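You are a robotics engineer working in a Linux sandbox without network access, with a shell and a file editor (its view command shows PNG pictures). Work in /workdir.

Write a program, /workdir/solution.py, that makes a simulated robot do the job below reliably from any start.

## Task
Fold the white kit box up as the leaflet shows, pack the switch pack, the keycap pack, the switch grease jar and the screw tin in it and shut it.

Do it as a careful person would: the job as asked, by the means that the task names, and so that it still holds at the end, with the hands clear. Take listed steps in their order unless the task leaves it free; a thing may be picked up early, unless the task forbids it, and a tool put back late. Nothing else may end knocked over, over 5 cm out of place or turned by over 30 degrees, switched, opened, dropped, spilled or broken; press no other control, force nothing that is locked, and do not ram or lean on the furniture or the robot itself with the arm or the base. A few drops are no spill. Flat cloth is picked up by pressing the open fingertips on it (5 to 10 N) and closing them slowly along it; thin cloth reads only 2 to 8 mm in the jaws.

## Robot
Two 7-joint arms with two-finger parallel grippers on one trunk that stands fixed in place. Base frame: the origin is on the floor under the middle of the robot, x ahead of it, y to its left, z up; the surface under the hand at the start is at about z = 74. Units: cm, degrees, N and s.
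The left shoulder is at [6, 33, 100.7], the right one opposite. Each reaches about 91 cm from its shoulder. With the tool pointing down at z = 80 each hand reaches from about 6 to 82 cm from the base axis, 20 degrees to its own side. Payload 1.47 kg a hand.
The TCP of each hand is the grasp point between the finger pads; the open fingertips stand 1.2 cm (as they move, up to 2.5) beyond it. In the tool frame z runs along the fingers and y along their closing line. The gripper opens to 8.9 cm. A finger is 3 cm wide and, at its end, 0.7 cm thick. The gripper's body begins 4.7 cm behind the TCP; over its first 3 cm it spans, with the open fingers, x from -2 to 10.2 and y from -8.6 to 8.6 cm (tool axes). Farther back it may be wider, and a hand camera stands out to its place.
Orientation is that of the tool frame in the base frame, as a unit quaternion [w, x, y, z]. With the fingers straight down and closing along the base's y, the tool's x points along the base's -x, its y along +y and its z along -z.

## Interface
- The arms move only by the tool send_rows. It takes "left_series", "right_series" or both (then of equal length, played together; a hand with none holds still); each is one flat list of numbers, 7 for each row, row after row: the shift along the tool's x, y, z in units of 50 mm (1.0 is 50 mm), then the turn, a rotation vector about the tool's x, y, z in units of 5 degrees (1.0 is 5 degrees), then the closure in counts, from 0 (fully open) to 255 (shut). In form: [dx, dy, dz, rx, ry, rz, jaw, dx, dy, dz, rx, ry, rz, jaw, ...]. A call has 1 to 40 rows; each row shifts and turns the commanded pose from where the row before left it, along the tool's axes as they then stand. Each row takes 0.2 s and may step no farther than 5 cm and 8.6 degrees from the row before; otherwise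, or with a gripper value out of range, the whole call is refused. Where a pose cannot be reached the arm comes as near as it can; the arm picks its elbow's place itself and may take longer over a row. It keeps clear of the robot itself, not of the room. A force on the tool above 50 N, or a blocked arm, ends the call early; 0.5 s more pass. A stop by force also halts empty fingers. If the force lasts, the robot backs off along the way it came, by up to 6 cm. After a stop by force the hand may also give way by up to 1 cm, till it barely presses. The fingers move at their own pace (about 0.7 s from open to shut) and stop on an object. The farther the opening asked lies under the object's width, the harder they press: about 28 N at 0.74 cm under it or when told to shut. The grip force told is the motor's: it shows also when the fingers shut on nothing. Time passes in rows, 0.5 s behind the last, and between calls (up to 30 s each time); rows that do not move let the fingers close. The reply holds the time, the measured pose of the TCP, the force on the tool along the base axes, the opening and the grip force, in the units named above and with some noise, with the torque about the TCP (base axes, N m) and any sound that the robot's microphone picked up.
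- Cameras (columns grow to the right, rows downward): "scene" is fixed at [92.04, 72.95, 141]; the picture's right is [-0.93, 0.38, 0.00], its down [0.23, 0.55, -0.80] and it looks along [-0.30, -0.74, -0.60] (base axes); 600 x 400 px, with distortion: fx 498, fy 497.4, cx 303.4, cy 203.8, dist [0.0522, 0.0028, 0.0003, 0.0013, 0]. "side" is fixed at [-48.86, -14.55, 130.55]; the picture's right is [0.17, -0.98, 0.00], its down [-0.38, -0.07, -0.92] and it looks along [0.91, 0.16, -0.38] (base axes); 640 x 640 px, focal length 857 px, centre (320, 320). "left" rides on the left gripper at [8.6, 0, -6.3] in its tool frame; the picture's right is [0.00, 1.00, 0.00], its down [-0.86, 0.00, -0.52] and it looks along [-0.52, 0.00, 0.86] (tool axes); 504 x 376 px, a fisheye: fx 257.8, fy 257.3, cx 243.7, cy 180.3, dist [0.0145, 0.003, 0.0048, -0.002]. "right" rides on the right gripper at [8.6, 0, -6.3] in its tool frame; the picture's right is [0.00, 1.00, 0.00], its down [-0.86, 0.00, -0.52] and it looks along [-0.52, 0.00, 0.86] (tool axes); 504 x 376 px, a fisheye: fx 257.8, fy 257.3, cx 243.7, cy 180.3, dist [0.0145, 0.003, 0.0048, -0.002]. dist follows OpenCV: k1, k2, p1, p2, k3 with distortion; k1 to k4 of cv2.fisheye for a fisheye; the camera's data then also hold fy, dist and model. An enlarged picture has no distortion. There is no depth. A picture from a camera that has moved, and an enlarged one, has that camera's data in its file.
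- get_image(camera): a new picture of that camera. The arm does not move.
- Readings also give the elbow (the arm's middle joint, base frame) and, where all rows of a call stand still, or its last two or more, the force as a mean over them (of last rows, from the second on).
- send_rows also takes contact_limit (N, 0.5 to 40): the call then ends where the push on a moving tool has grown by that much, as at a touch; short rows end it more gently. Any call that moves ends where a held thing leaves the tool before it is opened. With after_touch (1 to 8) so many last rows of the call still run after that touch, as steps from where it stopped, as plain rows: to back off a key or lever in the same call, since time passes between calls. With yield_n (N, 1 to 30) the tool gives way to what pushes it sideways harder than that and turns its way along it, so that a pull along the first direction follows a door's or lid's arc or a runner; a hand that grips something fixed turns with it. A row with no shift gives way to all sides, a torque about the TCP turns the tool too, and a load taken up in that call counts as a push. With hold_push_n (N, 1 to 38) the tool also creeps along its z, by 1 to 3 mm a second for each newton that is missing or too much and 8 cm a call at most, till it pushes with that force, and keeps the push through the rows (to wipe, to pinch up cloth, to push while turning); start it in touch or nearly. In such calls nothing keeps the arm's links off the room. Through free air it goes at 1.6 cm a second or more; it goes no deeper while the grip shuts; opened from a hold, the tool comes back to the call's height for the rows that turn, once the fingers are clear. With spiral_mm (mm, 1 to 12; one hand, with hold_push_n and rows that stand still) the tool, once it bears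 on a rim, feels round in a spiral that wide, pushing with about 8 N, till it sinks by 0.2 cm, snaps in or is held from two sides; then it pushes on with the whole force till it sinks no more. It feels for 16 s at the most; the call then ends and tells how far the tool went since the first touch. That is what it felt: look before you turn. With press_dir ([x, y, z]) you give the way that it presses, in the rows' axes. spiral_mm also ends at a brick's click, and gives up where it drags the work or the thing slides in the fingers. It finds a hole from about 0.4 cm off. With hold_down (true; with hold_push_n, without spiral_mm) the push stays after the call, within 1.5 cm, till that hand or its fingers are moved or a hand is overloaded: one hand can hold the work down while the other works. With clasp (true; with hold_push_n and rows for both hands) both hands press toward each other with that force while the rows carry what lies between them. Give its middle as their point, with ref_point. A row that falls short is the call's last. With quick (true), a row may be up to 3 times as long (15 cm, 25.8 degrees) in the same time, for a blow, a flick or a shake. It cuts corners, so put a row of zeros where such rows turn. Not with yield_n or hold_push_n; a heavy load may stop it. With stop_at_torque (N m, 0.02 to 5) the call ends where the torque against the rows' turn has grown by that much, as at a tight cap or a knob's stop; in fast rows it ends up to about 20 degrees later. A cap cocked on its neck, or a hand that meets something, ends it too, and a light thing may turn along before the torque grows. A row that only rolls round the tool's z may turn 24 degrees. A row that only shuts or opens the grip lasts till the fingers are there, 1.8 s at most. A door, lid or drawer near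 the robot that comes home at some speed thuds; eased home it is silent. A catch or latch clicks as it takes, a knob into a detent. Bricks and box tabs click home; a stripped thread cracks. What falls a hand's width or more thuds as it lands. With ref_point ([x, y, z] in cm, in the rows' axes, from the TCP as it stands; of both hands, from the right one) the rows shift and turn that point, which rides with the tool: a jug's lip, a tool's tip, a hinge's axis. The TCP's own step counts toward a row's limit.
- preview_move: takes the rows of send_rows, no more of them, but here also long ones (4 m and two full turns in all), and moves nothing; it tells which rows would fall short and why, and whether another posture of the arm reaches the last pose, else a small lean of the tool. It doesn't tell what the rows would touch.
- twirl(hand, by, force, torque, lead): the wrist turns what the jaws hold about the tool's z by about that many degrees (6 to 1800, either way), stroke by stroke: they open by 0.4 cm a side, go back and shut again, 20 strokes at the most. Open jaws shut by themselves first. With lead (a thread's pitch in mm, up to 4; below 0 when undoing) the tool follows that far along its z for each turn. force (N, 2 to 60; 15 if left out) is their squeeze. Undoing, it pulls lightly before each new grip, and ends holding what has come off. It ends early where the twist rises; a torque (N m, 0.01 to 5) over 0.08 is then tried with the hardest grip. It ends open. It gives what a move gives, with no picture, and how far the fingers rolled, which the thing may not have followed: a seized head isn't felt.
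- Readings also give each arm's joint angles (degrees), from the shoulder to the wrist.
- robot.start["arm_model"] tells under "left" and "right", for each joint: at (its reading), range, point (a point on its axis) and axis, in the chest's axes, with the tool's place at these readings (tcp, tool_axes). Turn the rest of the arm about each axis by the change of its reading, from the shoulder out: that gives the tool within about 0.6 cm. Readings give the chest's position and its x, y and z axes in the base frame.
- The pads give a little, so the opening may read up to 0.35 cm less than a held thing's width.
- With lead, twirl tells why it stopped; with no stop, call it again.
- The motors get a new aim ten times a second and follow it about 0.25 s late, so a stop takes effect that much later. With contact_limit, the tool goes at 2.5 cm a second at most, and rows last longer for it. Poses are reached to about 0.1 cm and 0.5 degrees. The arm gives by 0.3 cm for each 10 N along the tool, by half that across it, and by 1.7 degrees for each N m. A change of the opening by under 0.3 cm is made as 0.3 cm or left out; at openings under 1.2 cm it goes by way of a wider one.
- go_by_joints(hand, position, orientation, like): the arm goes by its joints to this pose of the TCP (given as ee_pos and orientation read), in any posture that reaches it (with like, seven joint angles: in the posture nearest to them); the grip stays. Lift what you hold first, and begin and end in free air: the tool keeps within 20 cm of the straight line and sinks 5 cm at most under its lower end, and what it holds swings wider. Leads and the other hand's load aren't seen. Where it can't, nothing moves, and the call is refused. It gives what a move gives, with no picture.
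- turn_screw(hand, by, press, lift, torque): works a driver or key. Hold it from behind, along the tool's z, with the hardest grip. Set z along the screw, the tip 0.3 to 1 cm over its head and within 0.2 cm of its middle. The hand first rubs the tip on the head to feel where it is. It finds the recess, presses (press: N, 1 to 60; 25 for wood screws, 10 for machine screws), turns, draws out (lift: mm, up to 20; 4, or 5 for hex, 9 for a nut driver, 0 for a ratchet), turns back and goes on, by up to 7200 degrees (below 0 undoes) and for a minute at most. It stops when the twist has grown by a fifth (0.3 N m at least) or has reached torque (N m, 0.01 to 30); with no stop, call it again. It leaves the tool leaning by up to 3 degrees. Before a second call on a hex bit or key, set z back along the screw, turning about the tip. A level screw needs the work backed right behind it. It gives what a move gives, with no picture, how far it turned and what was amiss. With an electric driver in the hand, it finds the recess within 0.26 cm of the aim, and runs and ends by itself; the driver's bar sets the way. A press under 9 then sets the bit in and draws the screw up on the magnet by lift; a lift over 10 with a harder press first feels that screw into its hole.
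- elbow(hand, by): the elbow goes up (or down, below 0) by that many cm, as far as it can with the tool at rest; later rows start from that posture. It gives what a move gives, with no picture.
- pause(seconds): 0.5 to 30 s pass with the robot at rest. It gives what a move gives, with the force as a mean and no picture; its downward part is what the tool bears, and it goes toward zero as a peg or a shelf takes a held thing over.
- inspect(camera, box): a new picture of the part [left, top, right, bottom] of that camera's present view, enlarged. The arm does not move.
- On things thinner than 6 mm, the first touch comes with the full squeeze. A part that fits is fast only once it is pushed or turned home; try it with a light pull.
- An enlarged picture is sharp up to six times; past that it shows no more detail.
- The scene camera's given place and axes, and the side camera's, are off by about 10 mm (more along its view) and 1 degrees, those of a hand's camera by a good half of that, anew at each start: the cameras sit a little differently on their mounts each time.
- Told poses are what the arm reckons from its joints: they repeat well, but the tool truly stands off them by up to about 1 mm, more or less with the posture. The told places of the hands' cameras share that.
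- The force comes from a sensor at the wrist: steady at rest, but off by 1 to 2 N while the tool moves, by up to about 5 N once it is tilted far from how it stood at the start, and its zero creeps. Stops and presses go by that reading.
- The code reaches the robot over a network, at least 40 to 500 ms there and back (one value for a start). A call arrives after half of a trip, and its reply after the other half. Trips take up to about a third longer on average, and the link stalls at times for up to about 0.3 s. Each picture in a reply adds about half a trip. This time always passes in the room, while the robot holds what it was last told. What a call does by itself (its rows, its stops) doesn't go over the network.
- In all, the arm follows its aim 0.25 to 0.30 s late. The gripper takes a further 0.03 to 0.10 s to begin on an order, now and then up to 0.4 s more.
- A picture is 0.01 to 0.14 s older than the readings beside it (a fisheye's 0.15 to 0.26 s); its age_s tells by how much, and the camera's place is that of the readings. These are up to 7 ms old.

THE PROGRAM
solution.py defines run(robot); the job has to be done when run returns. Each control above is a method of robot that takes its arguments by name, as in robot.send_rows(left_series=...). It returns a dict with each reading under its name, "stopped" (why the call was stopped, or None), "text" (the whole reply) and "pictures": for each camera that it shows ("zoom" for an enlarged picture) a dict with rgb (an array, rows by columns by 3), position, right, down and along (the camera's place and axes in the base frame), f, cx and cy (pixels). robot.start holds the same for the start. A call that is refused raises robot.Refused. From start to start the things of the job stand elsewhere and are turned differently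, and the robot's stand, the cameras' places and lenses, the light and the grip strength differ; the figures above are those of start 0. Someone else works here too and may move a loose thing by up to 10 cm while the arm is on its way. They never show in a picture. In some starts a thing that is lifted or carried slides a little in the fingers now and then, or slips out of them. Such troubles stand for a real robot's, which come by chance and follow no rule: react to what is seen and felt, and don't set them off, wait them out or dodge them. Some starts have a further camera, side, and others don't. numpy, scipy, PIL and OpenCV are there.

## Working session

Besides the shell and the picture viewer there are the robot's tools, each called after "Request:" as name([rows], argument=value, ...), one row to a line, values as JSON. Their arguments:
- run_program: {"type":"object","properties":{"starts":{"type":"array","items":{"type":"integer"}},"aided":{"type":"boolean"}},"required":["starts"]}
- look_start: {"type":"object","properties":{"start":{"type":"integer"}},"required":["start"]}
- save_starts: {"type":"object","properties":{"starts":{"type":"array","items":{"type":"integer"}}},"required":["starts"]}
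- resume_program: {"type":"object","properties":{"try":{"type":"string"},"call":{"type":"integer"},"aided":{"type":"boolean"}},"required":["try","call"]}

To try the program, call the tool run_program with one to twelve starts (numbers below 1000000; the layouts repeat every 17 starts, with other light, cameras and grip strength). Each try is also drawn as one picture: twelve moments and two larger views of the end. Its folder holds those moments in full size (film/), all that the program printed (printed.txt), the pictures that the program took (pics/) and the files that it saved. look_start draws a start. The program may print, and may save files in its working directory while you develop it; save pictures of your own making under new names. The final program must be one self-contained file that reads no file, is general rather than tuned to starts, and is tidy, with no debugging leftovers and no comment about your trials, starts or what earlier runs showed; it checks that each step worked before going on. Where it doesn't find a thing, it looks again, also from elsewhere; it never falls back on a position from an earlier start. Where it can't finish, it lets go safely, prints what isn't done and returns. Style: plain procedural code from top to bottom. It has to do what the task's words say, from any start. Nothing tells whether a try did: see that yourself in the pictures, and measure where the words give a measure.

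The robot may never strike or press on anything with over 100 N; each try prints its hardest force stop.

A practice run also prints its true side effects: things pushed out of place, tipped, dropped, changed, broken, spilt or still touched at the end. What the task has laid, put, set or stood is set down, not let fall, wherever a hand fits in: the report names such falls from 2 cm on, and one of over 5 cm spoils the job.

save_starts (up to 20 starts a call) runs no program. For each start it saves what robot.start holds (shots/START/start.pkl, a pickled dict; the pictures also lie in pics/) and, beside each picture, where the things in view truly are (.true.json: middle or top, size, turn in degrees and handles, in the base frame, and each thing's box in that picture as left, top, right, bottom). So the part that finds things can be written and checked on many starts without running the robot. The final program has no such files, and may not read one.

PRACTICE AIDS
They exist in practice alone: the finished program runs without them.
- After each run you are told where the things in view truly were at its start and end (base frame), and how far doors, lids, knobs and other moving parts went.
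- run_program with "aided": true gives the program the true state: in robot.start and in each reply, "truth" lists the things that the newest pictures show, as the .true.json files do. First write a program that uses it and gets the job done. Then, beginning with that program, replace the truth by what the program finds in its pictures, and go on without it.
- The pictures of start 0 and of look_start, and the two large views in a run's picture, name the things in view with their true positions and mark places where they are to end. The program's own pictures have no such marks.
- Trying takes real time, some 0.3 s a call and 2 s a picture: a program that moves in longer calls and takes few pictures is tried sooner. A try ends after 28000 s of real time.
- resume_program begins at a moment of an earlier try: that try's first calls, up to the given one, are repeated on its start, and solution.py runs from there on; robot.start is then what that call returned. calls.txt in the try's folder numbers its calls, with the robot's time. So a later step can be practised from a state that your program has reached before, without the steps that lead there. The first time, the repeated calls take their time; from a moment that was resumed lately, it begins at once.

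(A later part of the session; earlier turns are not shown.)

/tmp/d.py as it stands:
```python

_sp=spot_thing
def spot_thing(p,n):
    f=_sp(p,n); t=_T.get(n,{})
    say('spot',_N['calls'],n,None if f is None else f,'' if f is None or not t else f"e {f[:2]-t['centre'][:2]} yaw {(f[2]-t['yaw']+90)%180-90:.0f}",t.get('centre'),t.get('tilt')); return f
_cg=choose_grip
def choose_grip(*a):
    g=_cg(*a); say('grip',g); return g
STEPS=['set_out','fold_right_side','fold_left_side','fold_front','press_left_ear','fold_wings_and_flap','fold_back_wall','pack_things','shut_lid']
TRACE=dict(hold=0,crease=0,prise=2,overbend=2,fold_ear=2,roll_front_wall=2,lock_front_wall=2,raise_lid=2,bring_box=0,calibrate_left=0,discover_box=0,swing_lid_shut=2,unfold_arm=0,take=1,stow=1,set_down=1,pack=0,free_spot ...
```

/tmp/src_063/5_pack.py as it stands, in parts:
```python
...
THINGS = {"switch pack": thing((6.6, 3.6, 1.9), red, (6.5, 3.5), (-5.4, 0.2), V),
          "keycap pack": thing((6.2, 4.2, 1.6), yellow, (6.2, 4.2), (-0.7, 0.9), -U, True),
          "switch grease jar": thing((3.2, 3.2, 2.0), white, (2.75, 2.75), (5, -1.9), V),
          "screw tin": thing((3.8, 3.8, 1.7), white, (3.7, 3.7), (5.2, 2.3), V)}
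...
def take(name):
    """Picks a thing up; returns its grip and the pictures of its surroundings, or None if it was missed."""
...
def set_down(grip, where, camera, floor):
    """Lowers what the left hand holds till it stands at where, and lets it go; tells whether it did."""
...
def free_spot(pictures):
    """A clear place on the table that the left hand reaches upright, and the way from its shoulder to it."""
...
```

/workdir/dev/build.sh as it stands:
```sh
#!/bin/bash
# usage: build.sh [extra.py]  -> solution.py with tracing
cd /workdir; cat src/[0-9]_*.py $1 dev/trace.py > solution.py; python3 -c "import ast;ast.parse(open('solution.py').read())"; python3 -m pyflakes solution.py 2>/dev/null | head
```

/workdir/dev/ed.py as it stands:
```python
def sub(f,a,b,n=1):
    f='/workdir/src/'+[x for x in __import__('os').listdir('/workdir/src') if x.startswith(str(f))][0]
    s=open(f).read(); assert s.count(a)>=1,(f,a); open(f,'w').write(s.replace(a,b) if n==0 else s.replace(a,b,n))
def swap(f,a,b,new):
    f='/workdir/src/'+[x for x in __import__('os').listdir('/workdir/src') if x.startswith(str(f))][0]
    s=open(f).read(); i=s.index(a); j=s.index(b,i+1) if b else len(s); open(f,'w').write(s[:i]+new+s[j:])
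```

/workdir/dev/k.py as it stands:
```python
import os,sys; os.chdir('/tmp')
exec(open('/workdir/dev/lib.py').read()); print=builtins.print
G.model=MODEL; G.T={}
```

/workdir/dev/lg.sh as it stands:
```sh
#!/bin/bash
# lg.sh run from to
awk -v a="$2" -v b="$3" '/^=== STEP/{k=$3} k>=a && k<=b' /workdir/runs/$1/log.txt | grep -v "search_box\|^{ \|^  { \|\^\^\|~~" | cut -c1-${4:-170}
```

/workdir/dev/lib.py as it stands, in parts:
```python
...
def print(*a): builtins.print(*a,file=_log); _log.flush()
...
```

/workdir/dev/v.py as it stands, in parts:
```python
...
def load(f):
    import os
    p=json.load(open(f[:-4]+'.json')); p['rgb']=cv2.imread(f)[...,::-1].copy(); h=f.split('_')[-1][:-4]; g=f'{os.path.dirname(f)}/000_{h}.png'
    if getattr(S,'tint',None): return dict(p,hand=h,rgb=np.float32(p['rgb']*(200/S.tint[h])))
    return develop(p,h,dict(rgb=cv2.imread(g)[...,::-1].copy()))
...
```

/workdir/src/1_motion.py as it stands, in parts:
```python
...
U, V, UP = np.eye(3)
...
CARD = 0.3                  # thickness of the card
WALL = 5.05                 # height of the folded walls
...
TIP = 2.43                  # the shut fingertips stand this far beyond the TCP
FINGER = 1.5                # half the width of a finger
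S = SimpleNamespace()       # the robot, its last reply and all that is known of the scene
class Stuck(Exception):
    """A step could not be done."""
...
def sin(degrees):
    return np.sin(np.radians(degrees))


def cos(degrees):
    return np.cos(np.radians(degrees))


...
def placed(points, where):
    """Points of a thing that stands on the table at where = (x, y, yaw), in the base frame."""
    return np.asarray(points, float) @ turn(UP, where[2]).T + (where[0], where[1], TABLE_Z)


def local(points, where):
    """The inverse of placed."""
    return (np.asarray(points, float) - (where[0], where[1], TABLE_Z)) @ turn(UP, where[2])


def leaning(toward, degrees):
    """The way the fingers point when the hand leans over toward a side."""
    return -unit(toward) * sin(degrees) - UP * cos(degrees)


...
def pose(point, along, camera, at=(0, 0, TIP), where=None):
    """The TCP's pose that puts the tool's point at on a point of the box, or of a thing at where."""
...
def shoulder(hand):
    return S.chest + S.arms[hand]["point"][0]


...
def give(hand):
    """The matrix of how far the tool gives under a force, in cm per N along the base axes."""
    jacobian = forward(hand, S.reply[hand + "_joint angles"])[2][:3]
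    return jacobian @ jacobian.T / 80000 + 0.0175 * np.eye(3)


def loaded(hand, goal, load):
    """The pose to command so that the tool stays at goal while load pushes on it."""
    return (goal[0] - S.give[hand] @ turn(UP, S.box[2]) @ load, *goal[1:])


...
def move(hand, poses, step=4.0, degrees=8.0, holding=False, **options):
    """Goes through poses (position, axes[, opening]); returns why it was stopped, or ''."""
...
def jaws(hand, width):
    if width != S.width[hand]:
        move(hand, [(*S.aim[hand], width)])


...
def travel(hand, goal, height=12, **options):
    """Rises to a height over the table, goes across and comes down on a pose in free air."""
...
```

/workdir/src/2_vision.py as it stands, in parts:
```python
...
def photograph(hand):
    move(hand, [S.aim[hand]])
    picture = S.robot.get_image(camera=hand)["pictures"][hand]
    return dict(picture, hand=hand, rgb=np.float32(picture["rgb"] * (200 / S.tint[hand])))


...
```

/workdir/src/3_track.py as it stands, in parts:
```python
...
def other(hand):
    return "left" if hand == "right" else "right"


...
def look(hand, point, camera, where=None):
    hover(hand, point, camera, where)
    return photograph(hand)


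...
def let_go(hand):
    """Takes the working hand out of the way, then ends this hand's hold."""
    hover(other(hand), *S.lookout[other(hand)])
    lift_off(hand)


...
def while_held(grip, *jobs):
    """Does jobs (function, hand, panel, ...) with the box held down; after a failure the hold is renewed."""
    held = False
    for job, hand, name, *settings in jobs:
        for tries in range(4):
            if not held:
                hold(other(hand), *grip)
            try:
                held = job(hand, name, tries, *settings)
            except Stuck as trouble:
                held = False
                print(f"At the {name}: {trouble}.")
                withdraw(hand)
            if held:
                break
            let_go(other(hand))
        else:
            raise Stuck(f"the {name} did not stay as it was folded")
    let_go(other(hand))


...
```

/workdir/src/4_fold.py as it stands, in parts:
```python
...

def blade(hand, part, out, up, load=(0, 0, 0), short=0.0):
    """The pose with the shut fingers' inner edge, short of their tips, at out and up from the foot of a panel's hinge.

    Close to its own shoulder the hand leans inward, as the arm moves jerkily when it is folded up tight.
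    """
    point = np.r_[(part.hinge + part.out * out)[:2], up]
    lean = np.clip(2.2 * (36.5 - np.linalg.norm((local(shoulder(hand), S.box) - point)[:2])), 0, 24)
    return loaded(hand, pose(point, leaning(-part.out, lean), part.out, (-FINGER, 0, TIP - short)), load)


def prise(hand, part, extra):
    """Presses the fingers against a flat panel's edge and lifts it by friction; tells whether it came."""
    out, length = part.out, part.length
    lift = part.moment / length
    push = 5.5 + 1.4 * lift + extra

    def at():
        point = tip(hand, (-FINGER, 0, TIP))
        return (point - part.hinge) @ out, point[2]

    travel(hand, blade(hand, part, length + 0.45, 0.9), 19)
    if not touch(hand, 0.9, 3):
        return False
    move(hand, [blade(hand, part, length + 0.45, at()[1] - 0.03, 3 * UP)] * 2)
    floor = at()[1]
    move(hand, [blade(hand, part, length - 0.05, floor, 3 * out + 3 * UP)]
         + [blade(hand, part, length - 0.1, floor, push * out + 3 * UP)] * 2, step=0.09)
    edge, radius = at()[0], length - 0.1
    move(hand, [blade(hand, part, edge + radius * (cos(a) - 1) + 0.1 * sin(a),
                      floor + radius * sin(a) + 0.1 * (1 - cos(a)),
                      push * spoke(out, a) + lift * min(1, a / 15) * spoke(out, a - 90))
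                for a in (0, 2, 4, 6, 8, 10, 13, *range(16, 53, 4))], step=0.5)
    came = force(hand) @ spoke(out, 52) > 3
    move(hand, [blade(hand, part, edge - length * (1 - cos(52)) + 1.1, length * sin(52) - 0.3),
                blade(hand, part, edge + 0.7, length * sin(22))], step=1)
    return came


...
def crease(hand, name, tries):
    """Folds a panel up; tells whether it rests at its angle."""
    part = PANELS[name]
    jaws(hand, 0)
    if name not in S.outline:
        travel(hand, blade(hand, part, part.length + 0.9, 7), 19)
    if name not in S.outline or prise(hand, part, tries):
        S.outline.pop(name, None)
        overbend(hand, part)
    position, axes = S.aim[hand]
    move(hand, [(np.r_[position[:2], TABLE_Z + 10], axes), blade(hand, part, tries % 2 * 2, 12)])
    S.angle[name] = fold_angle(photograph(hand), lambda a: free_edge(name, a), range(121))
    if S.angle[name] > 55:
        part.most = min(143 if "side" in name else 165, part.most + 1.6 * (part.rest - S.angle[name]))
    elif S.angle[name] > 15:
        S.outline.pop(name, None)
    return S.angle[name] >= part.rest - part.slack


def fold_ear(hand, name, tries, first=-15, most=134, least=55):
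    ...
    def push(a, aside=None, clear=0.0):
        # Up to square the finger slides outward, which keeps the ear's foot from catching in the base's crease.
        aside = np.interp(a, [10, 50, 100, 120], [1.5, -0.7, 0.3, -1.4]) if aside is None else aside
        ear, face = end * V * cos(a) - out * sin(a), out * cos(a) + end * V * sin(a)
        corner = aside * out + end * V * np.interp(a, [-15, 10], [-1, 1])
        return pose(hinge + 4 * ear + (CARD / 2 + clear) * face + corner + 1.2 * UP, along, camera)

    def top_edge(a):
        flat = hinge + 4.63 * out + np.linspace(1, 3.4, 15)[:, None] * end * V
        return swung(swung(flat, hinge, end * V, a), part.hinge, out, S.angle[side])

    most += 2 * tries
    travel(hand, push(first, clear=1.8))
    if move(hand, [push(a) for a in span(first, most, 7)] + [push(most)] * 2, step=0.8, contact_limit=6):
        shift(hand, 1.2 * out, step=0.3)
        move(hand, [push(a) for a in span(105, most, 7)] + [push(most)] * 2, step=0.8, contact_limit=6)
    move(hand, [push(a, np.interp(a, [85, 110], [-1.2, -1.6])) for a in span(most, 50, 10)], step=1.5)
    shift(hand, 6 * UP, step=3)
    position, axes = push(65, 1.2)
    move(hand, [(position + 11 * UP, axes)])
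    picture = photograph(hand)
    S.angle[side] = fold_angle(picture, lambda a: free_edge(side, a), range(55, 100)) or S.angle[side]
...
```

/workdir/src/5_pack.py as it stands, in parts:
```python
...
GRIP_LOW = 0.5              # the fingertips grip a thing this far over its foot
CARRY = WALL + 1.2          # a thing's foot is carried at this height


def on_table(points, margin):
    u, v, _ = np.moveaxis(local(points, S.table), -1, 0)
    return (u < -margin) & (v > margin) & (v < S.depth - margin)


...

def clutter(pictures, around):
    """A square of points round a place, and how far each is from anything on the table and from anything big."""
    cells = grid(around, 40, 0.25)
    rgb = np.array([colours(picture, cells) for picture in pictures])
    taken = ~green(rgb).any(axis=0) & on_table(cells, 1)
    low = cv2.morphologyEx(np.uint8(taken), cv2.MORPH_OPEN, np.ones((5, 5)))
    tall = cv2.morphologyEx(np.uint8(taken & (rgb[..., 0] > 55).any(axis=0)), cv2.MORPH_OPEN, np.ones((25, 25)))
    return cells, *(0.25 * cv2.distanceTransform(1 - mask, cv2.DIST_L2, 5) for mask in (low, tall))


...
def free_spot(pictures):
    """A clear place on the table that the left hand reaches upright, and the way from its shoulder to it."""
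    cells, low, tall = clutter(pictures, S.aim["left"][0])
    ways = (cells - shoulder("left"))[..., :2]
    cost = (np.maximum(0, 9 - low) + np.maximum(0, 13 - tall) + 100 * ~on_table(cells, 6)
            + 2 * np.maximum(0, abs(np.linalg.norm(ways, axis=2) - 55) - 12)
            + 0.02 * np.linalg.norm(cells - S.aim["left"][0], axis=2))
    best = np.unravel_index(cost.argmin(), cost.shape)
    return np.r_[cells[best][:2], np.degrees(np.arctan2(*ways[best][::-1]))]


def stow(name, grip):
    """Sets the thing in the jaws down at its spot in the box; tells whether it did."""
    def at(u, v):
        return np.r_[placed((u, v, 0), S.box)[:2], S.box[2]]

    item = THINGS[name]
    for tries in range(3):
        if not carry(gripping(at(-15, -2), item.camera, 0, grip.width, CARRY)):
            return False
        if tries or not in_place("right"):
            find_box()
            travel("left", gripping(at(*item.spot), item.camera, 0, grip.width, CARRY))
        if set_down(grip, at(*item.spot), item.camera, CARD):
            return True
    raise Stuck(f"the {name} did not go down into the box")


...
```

```bash
cd /workdir; dev/lg.sh 066_start4 1 1 150 | head -42; echo; dev/lg.sh 066_start8 1 1 150 | head -22
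```

```text
=== STEP 1 fold_right_side call 25 t 42.2
  fit 27 [[64, 40]] [  44.63  -11.13 -137.63] err(-0.08,0.02,-0.4)
  } unfold_arm left ->  call 31 t 56.8 
  bear left tip [-4.7   0.06  0.6 ] F [ 0.49  3.21 22.9 ] q [26.6, 35.3, 14.9, 106.2, 9.9, 34.6, 71.9]
  fit 36 [[65, 40]] [  44.66  -11.14 -137.66] err(-0.05,-0.00,-0.3)
} hold left 28 ->  call 36 t 67.0 
    . 37 r 17 tip [16.93 -0.07  1.29] F [0.06 0.22 0.3 ] w 0.0 
    . 38 r 5 tip [17.04 -0.1  19.7 ] F [0.14 0.01 0.  ] w 0.0 
    { unfold_arm right call 38 t 73.3
    } unfold_arm right ->  call 39 t 74.4 
    . 40 r 12 tip [16.93 -0.01  1.27] F [-0.15  0.13  0.4 ] w 0.0 
    . 41 r 11 tip [16.97 -0.08  0.46] F [-0.07  0.07  0.4 ] w 0.0 
    . 42 r 2 tip [16.92  0.05  0.43] F [-0.24 -1.    2.3 ] w 0.0 
    . 43 r 15 tip [16.41  0.05  0.43] F [8.77 0.12 3.7 ] w 0.0 
    . 44 r 17 tip [14.28  0.08  4.15] F [0.42 0.16 0.4 ] w 0.0 rs=14
    . 45 r 5 tip [17.12 -0.01  2.23] F [0.13 0.29 0.4 ] w 0.0 rs=14
  } prise right 0 -> False call 45 t 90.8 rs=14
  angle 48 0 | rs=14
} crease right right side 0 -> False call 48 t 93.3 rs=14
  fit 53 [[37, 35]] [  44.65  -11.11 -137.67] err(-0.04,0.03,-0.3)
  bear left tip [-4.55  0.09  0.6 ] F [ 0.75  2.16 23.6 ] q [27.2, 35.3, 14.4, 106.0, 10.4, 34.8, 71.7]
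  fit 58 [[36, 35]] [  44.66  -11.1  -137.64] err(-0.03,0.03,-0.4)
} hold left 28 ->  call 58 t 110.4 rs=14
    . 59 r 17 tip [16.86  0.    1.26] F [-0.07 -0.07  0.3 ] w 0.0 rs=14
    . 60 r 5 tip [16.9  -0.01 19.67] F [0.06 0.22 0.3 ] w 0.0 rs=14
    { unfold_arm right call 60 t 116.7
    } unfold_arm right ->  call 61 t 117.7 rs=14
    . 62 r 12 tip [16.94 -0.01  1.3 ] F [-0.07  0.07  0.5 ] w 0.0 rs=14
    . 63 r 11 tip [16.9  -0.03  0.47] F [-0.01  0.14  0.4 ] w 0.0 rs=14
    . 64 r 2 tip [16.9  -0.    0.47] F [-1.7  -1.57  2.8 ] w 0.0 rs=14
    . 65 r 16 tip [16.55  0.01  0.44] F [11.58  2.17  4.8 ] w 0.0 rs=14
    . 66 r 17 tip [14.77  0.03  3.98] F [4.6 0.  0.7] w 0.0 rs=50
    . 67 r 5 tip [17.31  0.02  2.25] F [ 0.08 -0.21  0.3 ] w 0.0 rs=21
  } prise right 1 -> True call 67 t 134.4 rs=21
    . 68 r 1 tip [17.4  -0.03  0.82] F [-0.13 -0.15  0.3 ] w 0.0 rs=21
    . 69 r 25 tip [ 8.91 -0.02  2.76] F [ 6.59 -0.05  4.1 ] w 0.0 rbe=-7 rfe=-7 rs=138
    . 71 r 8 tip [13.98  0.04  3.04] F [-0.21 -0.08  0.2 ] w 0.0 rbe=-1 rfe=-1 rs=82
  } overbend right ->  call 71 t 151.3 rbe=-1 rfe=-1 rs=82
  angle 74 83 | rbe=-1 rfe=-1 rs=82
} crease right right side 1 -> True call 74 t 154.6 rbe=-1 rfe=-1 rs=82
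  . 75 r 11 tip [14.61 -8.12  1.26] F [ 0.08 -0.21  0.6 ] w 0.0 rbe=-1 rfe=-1 rs=82
  . 76 r 5 tip [14.53 -8.18 19.56] F [ 0.07 -0.07  0.  ] w 0.0 rbe~-1 rfe=-1 rs=82

=== STEP 1 fold_right_side call 22 t 34.3
  fit 24 [[65, 39]] [  50.26  -27.32 -148.75] err(-0.04,0.00,-0.3)
  bear left tip [-4.45  0.06  0.63] F [ 1.16 -1.76 23.1 ] q [48.7, 62.8, -4.4, 57.5, 25.6, 48.9, 61.5]
  fit 31 [[63, 39]] [  50.31  -27.32 -148.78] err(-0.01,-0.02,-0.2)
} hold left 28 ->  call 31 t 54.0 
    . 32 r 17 tip [16.93 -0.05  1.19] F [ 0.31 -0.07  0.  ] w 0.0 
    . 33 r 11 tip [16.99 -0.03  0.36] F [ 0.09 -0.05  0.  ] w 0.0 
    . 34 r 2 tip [16.95  0.    0.34] F [ 2.5 -0.7  4.9] w 0.0 
    . 35 r 15 tip [16.35 -0.05  0.31] F [12.13  0.13  6.  ] w 0.0 
    . 36 r 17 tip [14.61 -0.08  3.99] F [10.08 -0.15  6.4 ] w 0.0 rs=51
    . 37 r 5 tip [16.98 -0.07  2.11] F [-0.29  0.29 -0.1 ] w 0.0 rs=22
  } prise right 0 -> True call 37 t 71.2 rs=22
    . 38 r 1 tip [17.29  0.    0.73] F [ 0.09 -0.05  0.3 ] w 0.0 rs=22
    . 39 r 25 tip [ 8.75 -0.12  2.78] F [ 6.84 -0.29  4.2 ] w 0.0 rbe=-8 rfe=-8 rs=139
    . 41 r 8 tip [13.83 -0.05  3.  ] F [ 0.26  0.43 -0.4 ] w 0.0 rbe=-1 rfe=-1 rs=82
  } overbend right ->  call 41 t 87.7 rbe=-1 rfe=-1 rs=82
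  angle 44 83 | rbe=-1 rfe=-1 rs=82
} crease right right side 0 -> True call 44 t 90.9 rbe=-1 rfe=-1 rs=82
  . 45 r 11 tip [14.54 -8.22  1.19] F [ 0.19  0.12 -0.1 ] w 0.0 rbe=-1 rfe=-1 rs=82
  . 46 r 1 tip [14.47 -8.18  1.36] F [ 0.41  0.1  -0.2 ] w 0.0 rbe=-1 rfe=-1 rs=82
  . 47 r 31 tip [ 5.72 -4.17  1.38] F [-0.57 -0.36  0.  ] w 0.0 rbe=-1 rfe=130 rs=82
  . 48 r 10 tip [ 5.95 -9.52  1.34] F [0.36 0.02 0.  ] w 0.0 rbe=-1 rfe=68 rs=80
```

```bash
cd /workdir; cp -r src /tmp/src_066; cat > /tmp/x.py <<'E'
exec(open('dev/ed.py').read())
swap(4,'def blade(','def prise(','''def slant(hand, point):
    """How far a hand is to lean inward at a point: close to its shoulder the upright arm moves jerkily."""
    return np.clip(2.2 * (36.5 - np.linalg.norm((local(shoulder(hand), S.box) - point)[:2])), 0, 24)


def blade(hand, part, out, up, load=(0, 0, 0), short=0.0):
    """The pose with the shut fingers' inner edge, short of their tips, at out and up from the foot of a panel's hinge."""
    point = np.r_[(part.hinge + part.out * out)[:2], up]
    along = leaning(-part.out, slant(hand, point))
    return loaded(hand, pose(point, along, part.out, (-FINGER, 0, TIP - short)), load)


def come_down(hand, goal, height):
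    """Takes the fingers down to a pose beside a panel, unless something lies in their way."""
    position, axes = goal
    travel(hand, (position + 8 * UP, axes), height)
    if (in_the_way(photograph(hand)) or move(hand, [(position + 2.2 * UP, axes)], step=2.5)
            or move(hand, [goal], step=0.5, contact_limit=4)):
        raise Stuck("something lies in the fingers' way")
    S.give[hand] = give(hand)


''')
sub(4,"    travel(hand, blade(hand, part, length + 0.45, 0.9), 19)\n","    come_down(hand, blade(hand, part, length + 0.45, 0.9), 19)\n")
sub(4,"    edge, radius = at()[0], length - 0.1\n","    edge, radius, lean = at()[0], length - 0.1, slant(hand, part.hinge + length * out)\n")
sub(4,"edge + radius * (cos(a) - 1) + 0.1 * sin(a),\n","edge + radius * (cos(a) - 1) + 0.1 * sin(a) - CARD * sin(min(a, lean)),\n")
sub(4,"        travel(hand, blade(hand, part, part.length + 0.9, 7), 19)\n","        come_down(hand, blade(hand, part, part.length + 0.9, 0.9), 19)\n")
sub(4,"    travel(hand, push(first, clear=1.8))\n","    come_down(hand, push(first, clear=1.8), 12)\n")
sub(3,'''            let_go(other(hand))
        else:''','''            let_go(other(hand))
            if name.startswith("left"):
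                clear_way()
        else:''')
sub(5,'''def on_table(points, margin):''','''FINGER_ROOM = np.array([(-u, v, 0) for u in (11.5, 13, 14.5, 16) for v in range(-11, 12)]
                       + [(-17.5, 0, 0), (-15, 17.7, 0), (-16.3, 17.7, 0)])     # where fingers work on the box's left


def on_table(points, margin):''')
sub(5,'''CARRY = WALL + 1.2          # a thing's foot is carried at this height


''','''CARRY = WALL + 1.2          # a thing's foot is carried at this height
''')
sub(5,'''def clutter(pictures, around):''','''def in_the_way(picture):
    """The things to pack that a picture shows lying where the fingers have to work."""
    places = {name: spot_thing(picture, name) for name in THINGS}
    return [name for name, place in places.items() if place is not None and (
        abs(local(placed(FINGER_ROOM, S.box), place)[:, :2]) < np.array(THINGS[name].size[:2]) / 2 + 0.6).all(axis=1).any()]


def clutter(pictures, around):''')
sub(5,'''    cost = (np.maximum(0, 9 - low) + np.maximum(0, 13 - tall) + 100 * ~on_table(cells, 6)
''','''    beside = cKDTree(placed(FINGER_ROOM, S.box)).query(cells, distance_upper_bound=5)[0]
    cost = (np.maximum(0, 9 - low) + np.maximum(0, 13 - tall) + np.maximum(0, 5 - beside) + 100 * ~on_table(cells, 6)
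''')
sub(5,'''def stow(name, grip):''','''def clear_way():
    """Moves any of the things to pack that lies in the fingers' way to a free spot."""
    for _ in range(4):
        names = in_the_way(look("left", np.array([-12, 2, 17]), -U))
        if not names:
            break
        taken = take(names[0])
        if taken:
            set_down(taken[0], free_spot(taken[1]), U, 0)
        jaws("left", 0)


def stow(name, grip):''')
E
python3 /tmp/x.py; cat > /tmp/x2.py <<'E'
import json,glob,numpy as np
for k in range(17):
    t=json.load(open(f'shots/{k}/pics/000_right.true.json')) if glob.glob(f'shots/{k}/pics/000_right.true.json') else None
    T={}
    for f in glob.glob(f'shots/{k}/pics/*.true.json'):
        d=json.load(open(f)); d=d if isinstance(d,list) else d.get('things',d)
        for t in d: T[t['name']]=t
    g=lambda n: T[n].get('centre') or T[n].get('middle') if n in T else [0,0]
    print(k,np.round(g('white kit box')[:2]),T['white kit box'].get('yaw'),'dL',[round(np.hypot(g(n)[0]-6,g(n)[1]-33)) for n in ('white kit box','switch pack','keycap pack','switch grease jar','screw tin')])
E
python3 /tmp/x2.py
```

```text
0 [ 53. -10.] -123.0 dL [63, 75, 63, 57, 70]
1 [ 57. -14.] -135.0 dL [69, 78, 66, 83, 78]
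2 [ 57. -12.] -138.0 dL [68, 70, 80, 76, 72]
3 [ 55. -21.] -137.0 dL [73, 68, 74, 58, 65]
4 [ 45. -11.] -138.0 dL [59, 63, 58, 57, 65]
5 [ 54. -23.] -116.0 dL [74, 73, 77, 78, 66]
6 [41. -9.] -146.0 dL [55, 62, 56, 55, 68]
7 [ 44. -10.] -136.0 dL [58, 64, 63, 69, 74]
8 [ 50. -27.] -149.0 dL [75, 76, 82, 65, 73]
9 [ 53. -11.] -141.0 dL [65, 75, 84, 66, 73]
10 [51. -8.] -124.0 dL [62, 80, 66, 68, 74]
11 [53. -7.] -139.0 dL [62, 64, 63, 58, 52]
12 [45. -9.] -112.0 dL [57, 70, 70, 64, 57]
13 [ 43. -18.] -80.0 dL [63, 40, 49, 49, 55]
14 [ 57. -12.] -135.0 dL [68, 68, 79, 71, 71]
15 [56. -8.] -157.0 dL [64, 69, 79, 74, 86]
16 [49.  0.] -132.0 dL [55, 62, 63, 69, 54]
```

```bash
cd /workdir; python3 - <<'E'
s=open('/tmp/d.py').read()
s=s.replace("STEPS=['set_out','fold_right_side','fold_left_side','fold_front','press_left_ear','fold_wings_and_flap','fold_back_wall','pack_things','shut_lid']","STEPS=['set_out','calibrate_left','pack_things']")
open('/tmp/k.py','w').write(s)
E
dev/build.sh /tmp/k.py
```

```text
(no output)
```

Request:
run_program(starts=[21,23,24,28,29,30,33,27,17,32,26,49], aided=true)

```text
start 21: the program ran to its end; ended at 252 s after 148 calls; force stops 0; side effects: none; picture: runs/067_start21/film.png
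truly, at the start (base frame, cm): white kit box middle [44.7, -11.1, 74.1], turned -138.0 degrees; switch pack middle [62.7, 4.8, 74.9], turned -118.0 degrees; white kit box inside top [44.8, -11.2, 74.3], turned -138.0 degrees; keycap pack middle [63.4, 23.6, 74.8], turned 49.0 degrees; switch grease jar middle [59.2, 13.8, 75.0], turned 123.0 degrees; screw tin middle [69.0, 16.3, 74.8], turned -104.0 degrees; white kit box left front ear middle [48.1, 3.8, 74.1], turned to -0.0 degrees (shut 90.0, open 0.0); white kit box right side middle [35.3, -19.5, 74.1], turned to 0.0 degrees (shut 90.0, open 0.0); white kit box back wall middle [50.4, -17.5, 74.1], turned to -0.0 degrees (shut 90.0, open 0.0); white kit box right back ear middle [41.0, -25.8, 74.1], turned to 0.0 degrees (shut 90.0, open 0.0); white kit box front wall middle [38.9, -4.7, 74.1], turned to -0.0 degrees (shut 90.0, open 0.0); white kit box right front ear middle [29.5, -13.0, 74.1], turned to -0.0 degrees (shut 90.0, open 0.0); white kit box lid middle [55.8, -23.4, 74.1], turned to -0.0 degrees (shut 90.0, open 0.0); white kit box right lid wing middle [47.5, -31.3, 74.1], turned to 0.0 degrees (shut 90.0, open 0.0); white kit box wall top middle [37.1, -2.7, 74.1], turned to -0.0 degrees (shut 90.0, open 0.0); white kit box inner wall middle [35.3, -0.7, 74.1], turned to -0.0 degrees (shut 90.0, open 0.0)
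truly, at the end (base frame, cm): white kit box middle [44.7, -11.1, 74.1], turned -138.0 degrees; switch pack middle [49.0, -7.7, 75.2], turned 132.0 degrees; white kit box inside top [44.8, -11.2, 74.3], turned -138.0 degrees; keycap pack middle [46.1, -11.4, 75.1], turned 132.0 degrees; switch grease jar middle [39.9, -13.1, 75.3], turned 105.0 degrees; screw tin middle [42.6, -16.3, 75.1], turned -123.0 degrees; white kit box front wall middle [38.9, -4.7, 74.2], turned to 0.0 degrees (shut 90.0, open 0.0); white kit box right lid wing middle [47.5, -31.3, 74.1], turned to 0.0 degrees (shut 90.0, open 0.0); white kit box wall top middle [37.1, -2.7, 74.2], turned to -0.0 degrees (shut 90.0, open 0.0); white kit box back wall middle [50.4, -17.5, 74.1], turned to 0.0 degrees (shut 90.0, open 0.0); white kit box inner wall middle [35.3, -0.7, 74.2], turned to -0.0 degrees (shut 90.0, open 0.0); white kit box right back ear middle [41.0, -25.8, 74.2], turned to 0.0 degrees (shut 90.0, open 0.0); white kit box left side middle [54.0, -2.7, 74.2], turned to 0.0 degrees (shut 90.0, open 0.0); white kit box right side middle [35.3, -19.5, 74.2], turned to 0.0 degrees (shut 90.0, open 0.0); white kit box left front ear middle [48.1, 3.8, 74.2], turned to 0.0 degrees (shut 90.0, open 0.0); white kit box right front ear middle [29.5, -13.0, 74.2], turned to 0.0 degrees (shut 90.0, open 0.0)
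truly, parts that move: white kit box left front ear turns from 90 (shut) to 0 (open) degrees: -0 at the start, -0 to -0 on the way, 0 at the end; white kit box right side turns from 90 (shut) to 0 (open) degrees: 0 at the start, 0 to 0 on the way, 0 at the end; white kit box back wall turns from 90 (shut) to 0 (open) degrees: -0 at the start, -0 to -0 on the way, 0 at the end; white kit box right back ear turns from 90 (shut) to 0 (open) degrees: 0 at the start, 0 to 0 on the way, 0 at the end; white kit box front wall turns from 90 (shut) to 0 (open) degrees: -0 at the start, -0 to -0 on the way, 0 at the end; white kit box right front ear turns from 90 (shut) to 0 (open) degrees: -0 at the start, -0 to -0 on the way, 0 at the end; white kit box lid turns from 90 (shut) to 0 (open) degrees: -0 at the start, -0 to -0 on the way, -0 at the end; white kit box right lid wing turns from 90 (shut) to 0 (open) degrees: 0 at the start, 0 to 0 on the way, 0 at the end

start 23: the program ran to its end; ended at 272 s after 143 calls; force stops 0; side effects: none; picture: runs/067_start23/film.png
truly, at the start (base frame, cm): white kit box middle [41.3, -9.1, 74.1], turned -146.0 degrees; switch pack middle [59.9, 1.9, 74.9], turned -106.0 degrees; white kit box inside top [41.4, -9.3, 74.3], turned -146.0 degrees; keycap pack middle [59.5, 16.7, 74.8], turned -156.0 degrees; switch grease jar middle [55.4, 9.7, 75.0], turned -143.0 degrees; screw tin middle [71.2, 14.5, 74.8], turned -84.0 degrees; white kit box lid middle [50.6, -22.9, 74.1], turned to -0.0 degrees (shut 90.0, open 0.0); white kit box back wall middle [46.1, -16.2, 74.1], turned to -0.0 degrees (shut 90.0, open 0.0); white kit box lid flap middle [54.9, -29.2, 74.1], turned to 0.0 degrees (shut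 90.0, open 0.0); white kit box right lid wing middle [41.3, -29.5, 74.1], turned to 0.0 degrees (shut 90.0, open 0.0); white kit box left lid wing middle [60.3, -16.7, 74.1], turned to 0.0 degrees (shut 90.0, open 0.0); white kit box right back ear middle [35.7, -23.2, 74.1], turned to 0.0 degrees (shut 90.0, open 0.0); white kit box left back ear middle [56.5, -9.1, 74.1], turned to 0.0 degrees (shut 90.0, open 0.0); white kit box right side middle [30.9, -16.2, 74.1], turned to 0.0 degrees (shut 90.0, open 0.0); white kit box left side middle [51.7, -2.1, 74.1], turned to 0.0 degrees (shut 90.0, open 0.0); white kit box front wall middle [36.5, -2.0, 74.1], turned to -0.0 degrees (shut 90.0, open 0.0)
truly, at the end (base frame, cm): white kit box middle [41.3, -9.1, 74.1], turned -146.0 degrees; switch pack middle [46.0, -6.3, 75.2], turned -56.0 degrees; white kit box inside top [41.4, -9.3, 74.3], turned -146.0 degrees; keycap pack middle [42.6, -9.4, 75.1], turned -56.0 degrees; switch grease jar middle [36.3, -10.3, 75.3], turned -158.0 degrees; screw tin middle [38.5, -14.1, 75.1], turned -60.0 degrees; white kit box front wall middle [36.5, -2.0, 74.1], turned to -0.0 degrees (shut 90.0, open 0.0); white kit box right lid wing middle [41.3, -29.5, 74.2], turned to 0.0 degrees (shut 90.0, open 0.0); white kit box wall top middle [34.9, 0.2, 74.1], turned to -0.0 degrees (shut 90.0, open 0.0); white kit box back wall middle [46.1, -16.2, 74.1], turned to 0.0 degrees (shut 90.0, open 0.0); white kit box inner wall middle [33.4, 2.5, 74.1], turned to -0.0 degrees (shut 90.0, open 0.0); white kit box left side middle [51.7, -2.1, 74.2], turned to 0.0 degrees (shut 90.0, open 0.0); white kit box right side middle [30.9, -16.2, 74.2], turned to 0.0 degrees (shut 90.0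, open 0.0); white kit box right back ear middle [35.7, -23.2, 74.2], turned to 0.0 degrees (shut 90.0, open 0.0); white kit box left front ear middle [46.8, 5.2, 74.2], turned to -0.0 degrees (shut 90.0, open 0.0); white kit box right front ear middle [26.0, -9.0, 74.2], turned to -0.0 degrees (shut 90.0, open 0.0)
truly, parts that move: white kit box lid turns from 90 (shut) to 0 (open) degrees: -0 at the start, -0 to -0 on the way, -0 at the end; white kit box back wall turns from 90 (shut) to 0 (open) degrees: -0 at the start, -0 to -0 on the way, 0 at the end; white kit box lid flap turns from 90 (shut) to 0 (open) degrees: 0 at the start, 0 to 0 on the way, -0 at the end; white kit box right lid wing turns from 90 (shut) to 0 (open) degrees: 0 at the start, 0 to 0 on the way, 0 at the end; white kit box left lid wing turns from 90 (shut) to 0 (open) degrees: 0 at the start, 0 to 0 on the way, 0 at the end; white kit box right back ear turns from 90 (shut) to 0 (open) degrees: 0 at the start, 0 to 0 on the way, 0 at the end; white kit box left back ear turns from 90 (shut) to 0 (open) degrees: 0 at the start, 0 to 0 on the way, 0 at the end; white kit box right side turns from 90 (shut) to 0 (open) degrees: 0 at the start, 0 to 0 on the way, 0 at the end

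start 24: the program ran to its end; ended at 394 s after 228 calls; force stops 0; side effects: none; picture: runs/067_start24/film.png
truly, at the start (base frame, cm): white kit box middle [44.2, -10.4, 74.1], turned -136.0 degrees; switch pack middle [61.3, 1.4, 74.9], turned -37.0 degrees; white kit box inside top [44.3, -10.5, 74.3], turned -136.0 degrees; keycap pack middle [64.4, 8.9, 74.8], turned 129.0 degrees; switch grease jar middle [72.3, 13.4, 75.0], turned -65.0 degrees; screw tin middle [78.7, 18.2, 74.8], turned -49.0 degrees; white kit box right lid wing middle [47.8, -30.5, 74.1], turned to 0.0 degrees (shut 90.0, open 0.0); white kit box right back ear middle [41.2, -25.3, 74.1], turned to 0.0 degrees (shut 90.0, open 0.0); white kit box back wall middle [50.2, -16.5, 74.1], turned to -0.0 degrees (shut 90.0, open 0.0); white kit box lid middle [55.8, -22.3, 74.1], turned to -0.0 degrees (shut 90.0, open 0.0); white kit box right side middle [35.2, -19.2, 74.1], turned to 0.0 degrees (shut 90.0, open 0.0); white kit box lid flap middle [61.1, -27.7, 74.1], turned to 0.0 degrees (shut 90.0, open 0.0); white kit box left lid wing middle [64.2, -14.5, 74.1], turned to 0.0 degrees (shut 90.0, open 0.0); white kit box left back ear middle [59.1, -7.7, 74.1], turned to 0.0 degrees (shut 90.0, open 0.0); white kit box left front ear middle [47.0, 4.6, 74.1], turned to -0.0 degrees (shut 90.0, open 0.0); white kit box right front ear middle [29.1, -12.9, 74.1], turned to -0.0 degrees (shut 90.0, open 0.0)
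truly, at the end (base frame, cm): white kit box middle [44.2, -10.4, 74.1], turned -136.0 degrees; switch pack middle [48.3, -6.7, 75.2], turned -45.0 degrees; white kit box inside top [44.3, -10.5, 74.3], turned -136.0 degrees; keycap pack middle [45.4, -10.4, 75.1], turned -46.0 degrees; switch grease jar middle [39.5, -12.7, 75.3], turned -80.0 degrees; screw tin middle [42.2, -15.7, 75.1], turned -81.0 degrees; white kit box front wall middle [38.2, -4.3, 74.2], turned to 0.0 degrees (shut 90.0, open 0.0); white kit box right lid wing middle [47.8, -30.5, 74.1], turned to 0.0 degrees (shut 90.0, open 0.0); white kit box wall top middle [36.3, -2.3, 74.2], turned to -0.0 degrees (shut 90.0, open 0.0); white kit box back wall middle [50.2, -16.5, 74.1], turned to 0.0 degrees (shut 90.0, open 0.0); white kit box inner wall middle [34.4, -0.4, 74.2], turned to -0.0 degrees (shut 90.0, open 0.0); white kit box right back ear middle [41.2, -25.3, 74.2], turned to 0.0 degrees (shut 90.0, open 0.0); white kit box left side middle [53.2, -1.6, 74.2], turned to 0.0 degrees (shut 90.0, open 0.0); white kit box right side middle [35.2, -19.2, 74.2], turned to 0.0 degrees (shut 90.0, open 0.0); white kit box left front ear middle [47.0, 4.6, 74.2], turned to 0.0 degrees (shut 90.0, open 0.0); white kit box right front ear middle [29.1, -12.9, 74.2], turned to -0.0 degrees (shut 90.0, open 0.0)
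truly, parts that move: white kit box right lid wing turns from 90 (shut) to 0 (open) degrees: 0 at the start, 0 to 0 on the way, 0 at the end; white kit box right back ear turns from 90 (shut) to 0 (open) degrees: 0 at the start, 0 to 0 on the way, 0 at the end; white kit box back wall turns from 90 (shut) to 0 (open) degrees: -0 at the start, -0 to -0 on the way, 0 at the end; white kit box lid turns from 90 (shut) to 0 (open) degrees: -0 at the start, -0 to -0 on the way, -0 at the end; white kit box right side turns from 90 (shut) to 0 (open) degrees: 0 at the start, 0 to 0 on the way, 0 at the end; white kit box lid flap turns from 90 (shut) to 0 (open) degrees: 0 at the start, 0 to 0 on the way, -0 at the end; white kit box left lid wing turns from 90 (shut) to 0 (open) degrees: 0 at the start, 0 to 0 on the way, 0 at the end; white kit box left back ear turns from 90 (shut) to 0 (open) degrees: 0 at the start, 0 to 0 on the way, 0 at the end

start 28: the program ran to its end; ended at 231 s after 135 calls; force stops 0; side effects: none; picture: runs/067_start28/film.png
truly, at the start (base frame, cm): white kit box middle [52.7, -7.2, 74.1], turned -139.0 degrees; switch pack middle [65.8, 9.1, 74.9], turned -143.0 degrees; white kit box inside top [52.8, -7.3, 74.3], turned -139.0 degrees; keycap pack middle [67.2, 19.9, 74.8], turned -39.0 degrees; switch grease jar middle [60.6, 12.9, 75.0], turned -80.0 degrees; screw tin middle [54.8, 16.1, 74.8], turned -49.0 degrees; white kit box right front ear middle [37.5, -8.8, 74.1], turned to -0.0 degrees (shut 90.0, open 0.0); white kit box right side middle [43.2, -15.4, 74.1], turned to 0.0 degrees (shut 90.0, open 0.0); white kit box front wall middle [47.1, -0.7, 74.1], turned to -0.0 degrees (shut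 90.0, open 0.0); white kit box wall top middle [45.3, 1.4, 74.1], turned to -0.0 degrees (shut 90.0, open 0.0); white kit box inner wall middle [43.6, 3.4, 74.1], turned to -0.0 degrees (shut 90.0, open 0.0); white kit box right back ear middle [48.8, -21.9, 74.1], turned to 0.0 degrees (shut 90.0, open 0.0); white kit box left front ear middle [56.5, 7.6, 74.1], turned to -0.0 degrees (shut 90.0, open 0.0); white kit box back wall middle [58.3, -13.7, 74.1], turned to -0.0 degrees (shut 90.0, open 0.0); white kit box right lid wing middle [55.1, -27.5, 74.1], turned to 0.0 degrees (shut 90.0, open 0.0); white kit box lid middle [63.6, -19.8, 74.1], turned to -0.0 degrees (shut 90.0, open 0.0)
truly, at the end (base frame, cm): white kit box middle [52.7, -7.2, 74.1], turned -139.0 degrees; switch pack middle [57.1, -4.1, 75.2], turned 131.0 degrees; white kit box inside top [52.8, -7.3, 74.3], turned -139.0 degrees; keycap pack middle [53.9, -7.5, 75.1], turned -49.0 degrees; switch grease jar middle [47.9, -9.4, 75.3], turned 161.0 degrees; screw tin middle [50.4, -12.7, 75.1], turned -78.0 degrees; white kit box front wall middle [47.1, -0.7, 74.2], turned to 0.0 degrees (shut 90.0, open 0.0); white kit box right lid wing middle [55.1, -27.5, 74.1], turned to 0.0 degrees (shut 90.0, open 0.0); white kit box wall top middle [45.3, 1.4, 74.2], turned to -0.0 degrees (shut 90.0, open 0.0); white kit box back wall middle [58.3, -13.7, 74.1], turned to 0.0 degrees (shut 90.0, open 0.0); white kit box right back ear middle [48.8, -21.9, 74.2], turned to 0.0 degrees (shut 90.0, open 0.0); white kit box inner wall middle [43.6, 3.4, 74.2], turned to -0.0 degrees (shut 90.0, open 0.0); white kit box right side middle [43.2, -15.4, 74.2], turned to 0.0 degrees (shut 90.0, open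 0.0); white kit box left side middle [62.2, 1.0, 74.2], turned to 0.0 degrees (shut 90.0, open 0.0); white kit box right front ear middle [37.5, -8.8, 74.2], turned to 0.0 degrees (shut 90.0, open 0.0); white kit box left front ear middle [56.5, 7.6, 74.2], turned to 0.0 degrees (shut 90.0, open 0.0)
truly, parts that move: white kit box right front ear turns from 90 (shut) to 0 (open) degrees: -0 at the start, -0 to -0 on the way, 0 at the end; white kit box right side turns from 90 (shut) to 0 (open) degrees: 0 at the start, 0 to 0 on the way, 0 at the end; white kit box front wall turns from 90 (shut) to 0 (open) degrees: -0 at the start, -0 to -0 on the way, 0 at the end; white kit box wall top turns from 90 (shut) to 0 (open) degrees: -0 at the start, -0 to -0 on the way, -0 at the end; white kit box inner wall turns from 90 (shut) to 0 (open) degrees: -0 at the start, -0 to -0 on the way, -0 at the end; white kit box right back ear turns from 90 (shut) to 0 (open) degrees: 0 at the start, 0 to 0 on the way, 0 at the end; white kit box left front ear turns from 90 (shut) to 0 (open) degrees: -0 at the start, -0 to -0 on the way, 0 at the end; white kit box back wall turns from 90 (shut) to 0 (open) degrees: -0 at the start, -0 to -0 on the way, 0 at the end

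start 29: the program ran to its end; ended at 268 s after 166 calls; force stops 0; side effects: none; picture: runs/067_start29/film.png
truly, at the start (base frame, cm): white kit box middle [45.2, -9.0, 74.1], turned -112.0 degrees; switch pack middle [75.8, 23.5, 74.9], turned 83.0 degrees; white kit box inside top [45.3, -9.1, 74.3], turned -112.0 degrees; keycap pack middle [70.3, 5.0, 74.8], turned 160.0 degrees; switch grease jar middle [66.5, 11.8, 75.0], turned -86.0 degrees; screw tin middle [58.0, 10.2, 74.8], turned -146.0 degrees; white kit box right lid wing middle [56.5, -26.0, 74.1], turned to 0.0 degrees (shut 90.0, open 0.0); white kit box right back ear middle [48.3, -23.8, 74.1], turned to 0.0 degrees (shut 90.0, open 0.0); white kit box lid middle [60.6, -15.3, 74.1], turned to -0.0 degrees (shut 90.0, open 0.0); white kit box back wall middle [53.1, -12.2, 74.1], turned to -0.0 degrees (shut 90.0, open 0.0); white kit box lid flap middle [67.6, -18.1, 74.1], turned to 0.0 degrees (shut 90.0, open 0.0); white kit box right side middle [40.4, -20.7, 74.1], turned to 0.0 degrees (shut 90.0, open 0.0); white kit box left front ear middle [41.8, 5.9, 74.1], turned to -0.0 degrees (shut 90.0, open 0.0); white kit box left lid wing middle [65.1, -4.7, 74.1], turned to 0.0 degrees (shut 90.0, open 0.0); white kit box right front ear middle [32.3, -17.4, 74.1], turned to -0.0 degrees (shut 90.0, open 0.0); white kit box left back ear middle [57.8, -0.6, 74.1], turned to 0.0 degrees (shut 90.0, open 0.0)
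truly, at the end (base frame, cm): white kit box middle [45.2, -9.0, 74.1], turned -112.0 degrees; switch pack middle [47.5, -4.1, 75.2], turned 158.0 degrees; white kit box inside top [45.3, -9.1, 74.3], turned -112.0 degrees; keycap pack middle [46.4, -8.7, 75.1], turned 158.0 degrees; switch grease jar middle [41.8, -13.1, 75.3], turned -78.0 degrees; screw tin middle [45.4, -14.7, 75.1], turned -138.0 degrees; white kit box front wall middle [37.2, -5.8, 74.2], turned to 0.0 degrees (shut 90.0, open 0.0); white kit box right lid wing middle [56.5, -26.0, 74.1], turned to 0.0 degrees (shut 90.0, open 0.0); white kit box wall top middle [34.7, -4.8, 74.2], turned to -0.0 degrees (shut 90.0, open 0.0); white kit box back wall middle [53.1, -12.2, 74.1], turned to 0.0 degrees (shut 90.0, open 0.0); white kit box right back ear middle [48.3, -23.8, 74.2], turned to 0.0 degrees (shut 90.0, open 0.0); white kit box inner wall middle [32.2, -3.8, 74.2], turned to -0.0 degrees (shut 90.0, open 0.0); white kit box right side middle [40.4, -20.7, 74.2], turned to 0.0 degrees (shut 90.0, open 0.0); white kit box left side middle [49.9, 2.6, 74.2], turned to 0.0 degrees (shut 90.0, open 0.0); white kit box right front ear middle [32.3, -17.4, 74.2], turned to 0.0 degrees (shut 90.0, open 0.0); white kit box left front ear middle [41.8, 5.9, 74.2], turned to 0.0 degrees (shut 90.0, open 0.0)
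truly, parts that move: white kit box right lid wing turns from 90 (shut) to 0 (open) degrees: 0 at the start, 0 to 0 on the way, 0 at the end; white kit box right back ear turns from 90 (shut) to 0 (open) degrees: 0 at the start, 0 to 0 on the way, 0 at the end; white kit box lid turns from 90 (shut) to 0 (open) degrees: -0 at the start, -0 to -0 on the way, -0 at the end; white kit box back wall turns from 90 (shut) to 0 (open) degrees: -0 at the start, -0 to -0 on the way, 0 at the end; white kit box lid flap turns from 90 (shut) to 0 (open) degrees: 0 at the start, 0 to 0 on the way, -0 at the end; white kit box right side turns from 90 (shut) to 0 (open) degrees: 0 at the start, 0 to 0 on the way, 0 at the end; white kit box left front ear turns from 90 (shut) to 0 (open) degrees: -0 at the start, -0 to -0 on the way, 0 at the end; white kit box left lid wing turns from 90 (shut) to 0 (open) degrees: 0 at the start, 0 to 0 on the way, 0 at the end

start 30: the program ran to its end; ended at 253 s after 142 calls; force stops 0; side effects: none; picture: runs/067_start30/film.png
truly, at the start (base frame, cm): white kit box middle [43.1, -17.9, 74.1], turned -80.0 degrees; switch pack middle [36.7, 7.1, 74.9], turned 129.0 degrees; white kit box inside top [43.3, -17.9, 74.3], turned -80.0 degrees; keycap pack middle [46.4, 5.8, 74.8], turned -97.0 degrees; switch grease jar middle [53.8, 22.8, 75.0], turned 82.0 degrees; screw tin middle [53.0, 5.3, 74.8], turned 20.0 degrees; white kit box back wall middle [51.5, -16.3, 74.1], turned to -0.0 degrees (shut 90.0, open 0.0); white kit box lid middle [59.4, -14.9, 74.1], turned to -0.0 degrees (shut 90.0, open 0.0); white kit box right back ear middle [53.7, -28.7, 74.1], turned to 0.0 degrees (shut 90.0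, open 0.0); white kit box right lid wing middle [61.8, -26.1, 74.1], turned to 0.0 degrees (shut 90.0, open 0.0); white kit box right side middle [45.4, -30.3, 74.1], turned to 0.0 degrees (shut 90.0, open 0.0); white kit box lid flap middle [66.9, -13.5, 74.1], turned to 0.0 degrees (shut 90.0, open 0.0); white kit box left lid wing middle [57.6, -3.6, 74.1], turned to 0.0 degrees (shut 90.0, open 0.0); white kit box left back ear middle [49.2, -4.0, 74.1], turned to 0.0 degrees (shut 90.0, open 0.0); white kit box front wall middle [34.6, -19.5, 74.1], turned to -0.0 degrees (shut 90.0, open 0.0); white kit box left side middle [40.8, -5.5, 74.1], turned to 0.0 degrees (shut 90.0, open 0.0)
truly, at the end (base frame, cm): white kit box middle [43.1, -17.9, 74.1], turned -80.0 degrees; switch pack middle [42.4, -12.4, 75.2], turned -169.0 degrees; white kit box inside top [43.3, -17.9, 74.3], turned -80.0 degrees; keycap pack middle [43.9, -16.9, 75.1], turned 11.0 degrees; switch grease jar middle [42.4, -23.1, 75.3], turned 153.0 degrees; screw tin middle [46.4, -22.6, 75.1], turned 45.0 degrees; white kit box front wall middle [34.6, -19.5, 74.1], turned to 0.0 degrees (shut 90.0, open 0.0); white kit box right lid wing middle [61.8, -26.1, 74.1], turned to 0.0 degrees (shut 90.0, open 0.0); white kit box wall top middle [32.0, -19.9, 74.2], turned to -0.0 degrees (shut 90.0, open 0.0); white kit box back wall middle [51.5, -16.3, 74.1], turned to 0.0 degrees (shut 90.0, open 0.0); white kit box inner wall middle [29.3, -20.4, 74.2], turned to -0.0 degrees (shut 90.0, open 0.0); white kit box right back ear middle [53.7, -28.7, 74.2], turned to 0.0 degrees (shut 90.0, open 0.0); white kit box left side middle [40.8, -5.5, 74.1], turned to 0.0 degrees (shut 90.0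, open 0.0); white kit box right side middle [45.4, -30.3, 74.2], turned to 0.0 degrees (shut 90.0, open 0.0); white kit box left front ear middle [32.2, -7.1, 74.2], turned to 0.0 degrees (shut 90.0, open 0.0); white kit box right front ear middle [36.8, -31.8, 74.2], turned to 0.0 degrees (shut 90.0, open 0.0)
truly, parts that move: white kit box back wall turns from 90 (shut) to 0 (open) degrees: -0 at the start, -0 to -0 on the way, 0 at the end; white kit box lid turns from 90 (shut) to 0 (open) degrees: -0 at the start, -0 to -0 on the way, -0 at the end; white kit box right back ear turns from 90 (shut) to 0 (open) degrees: 0 at the start, 0 to 0 on the way, 0 at the end; white kit box right lid wing turns from 90 (shut) to 0 (open) degrees: 0 at the start, 0 to 0 on the way, 0 at the end; white kit box right side turns from 90 (shut) to 0 (open) degrees: 0 at the start, 0 to 0 on the way, 0 at the end; white kit box lid flap turns from 90 (shut) to 0 (open) degrees: 0 at the start, 0 to 0 on the way, -0 at the end; white kit box left lid wing turns from 90 (shut) to 0 (open) degrees: 0 at the start, 0 to 0 on the way, 0 at the end; white kit box left back ear turns from 90 (shut) to 0 (open) degrees: 0 at the start, 0 to 0 on the way, 0 at the end

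start 33: the program ran to its end; ended at 253 s after 169 calls; force stops 0; side effects: none; picture: runs/067_start33/film.png
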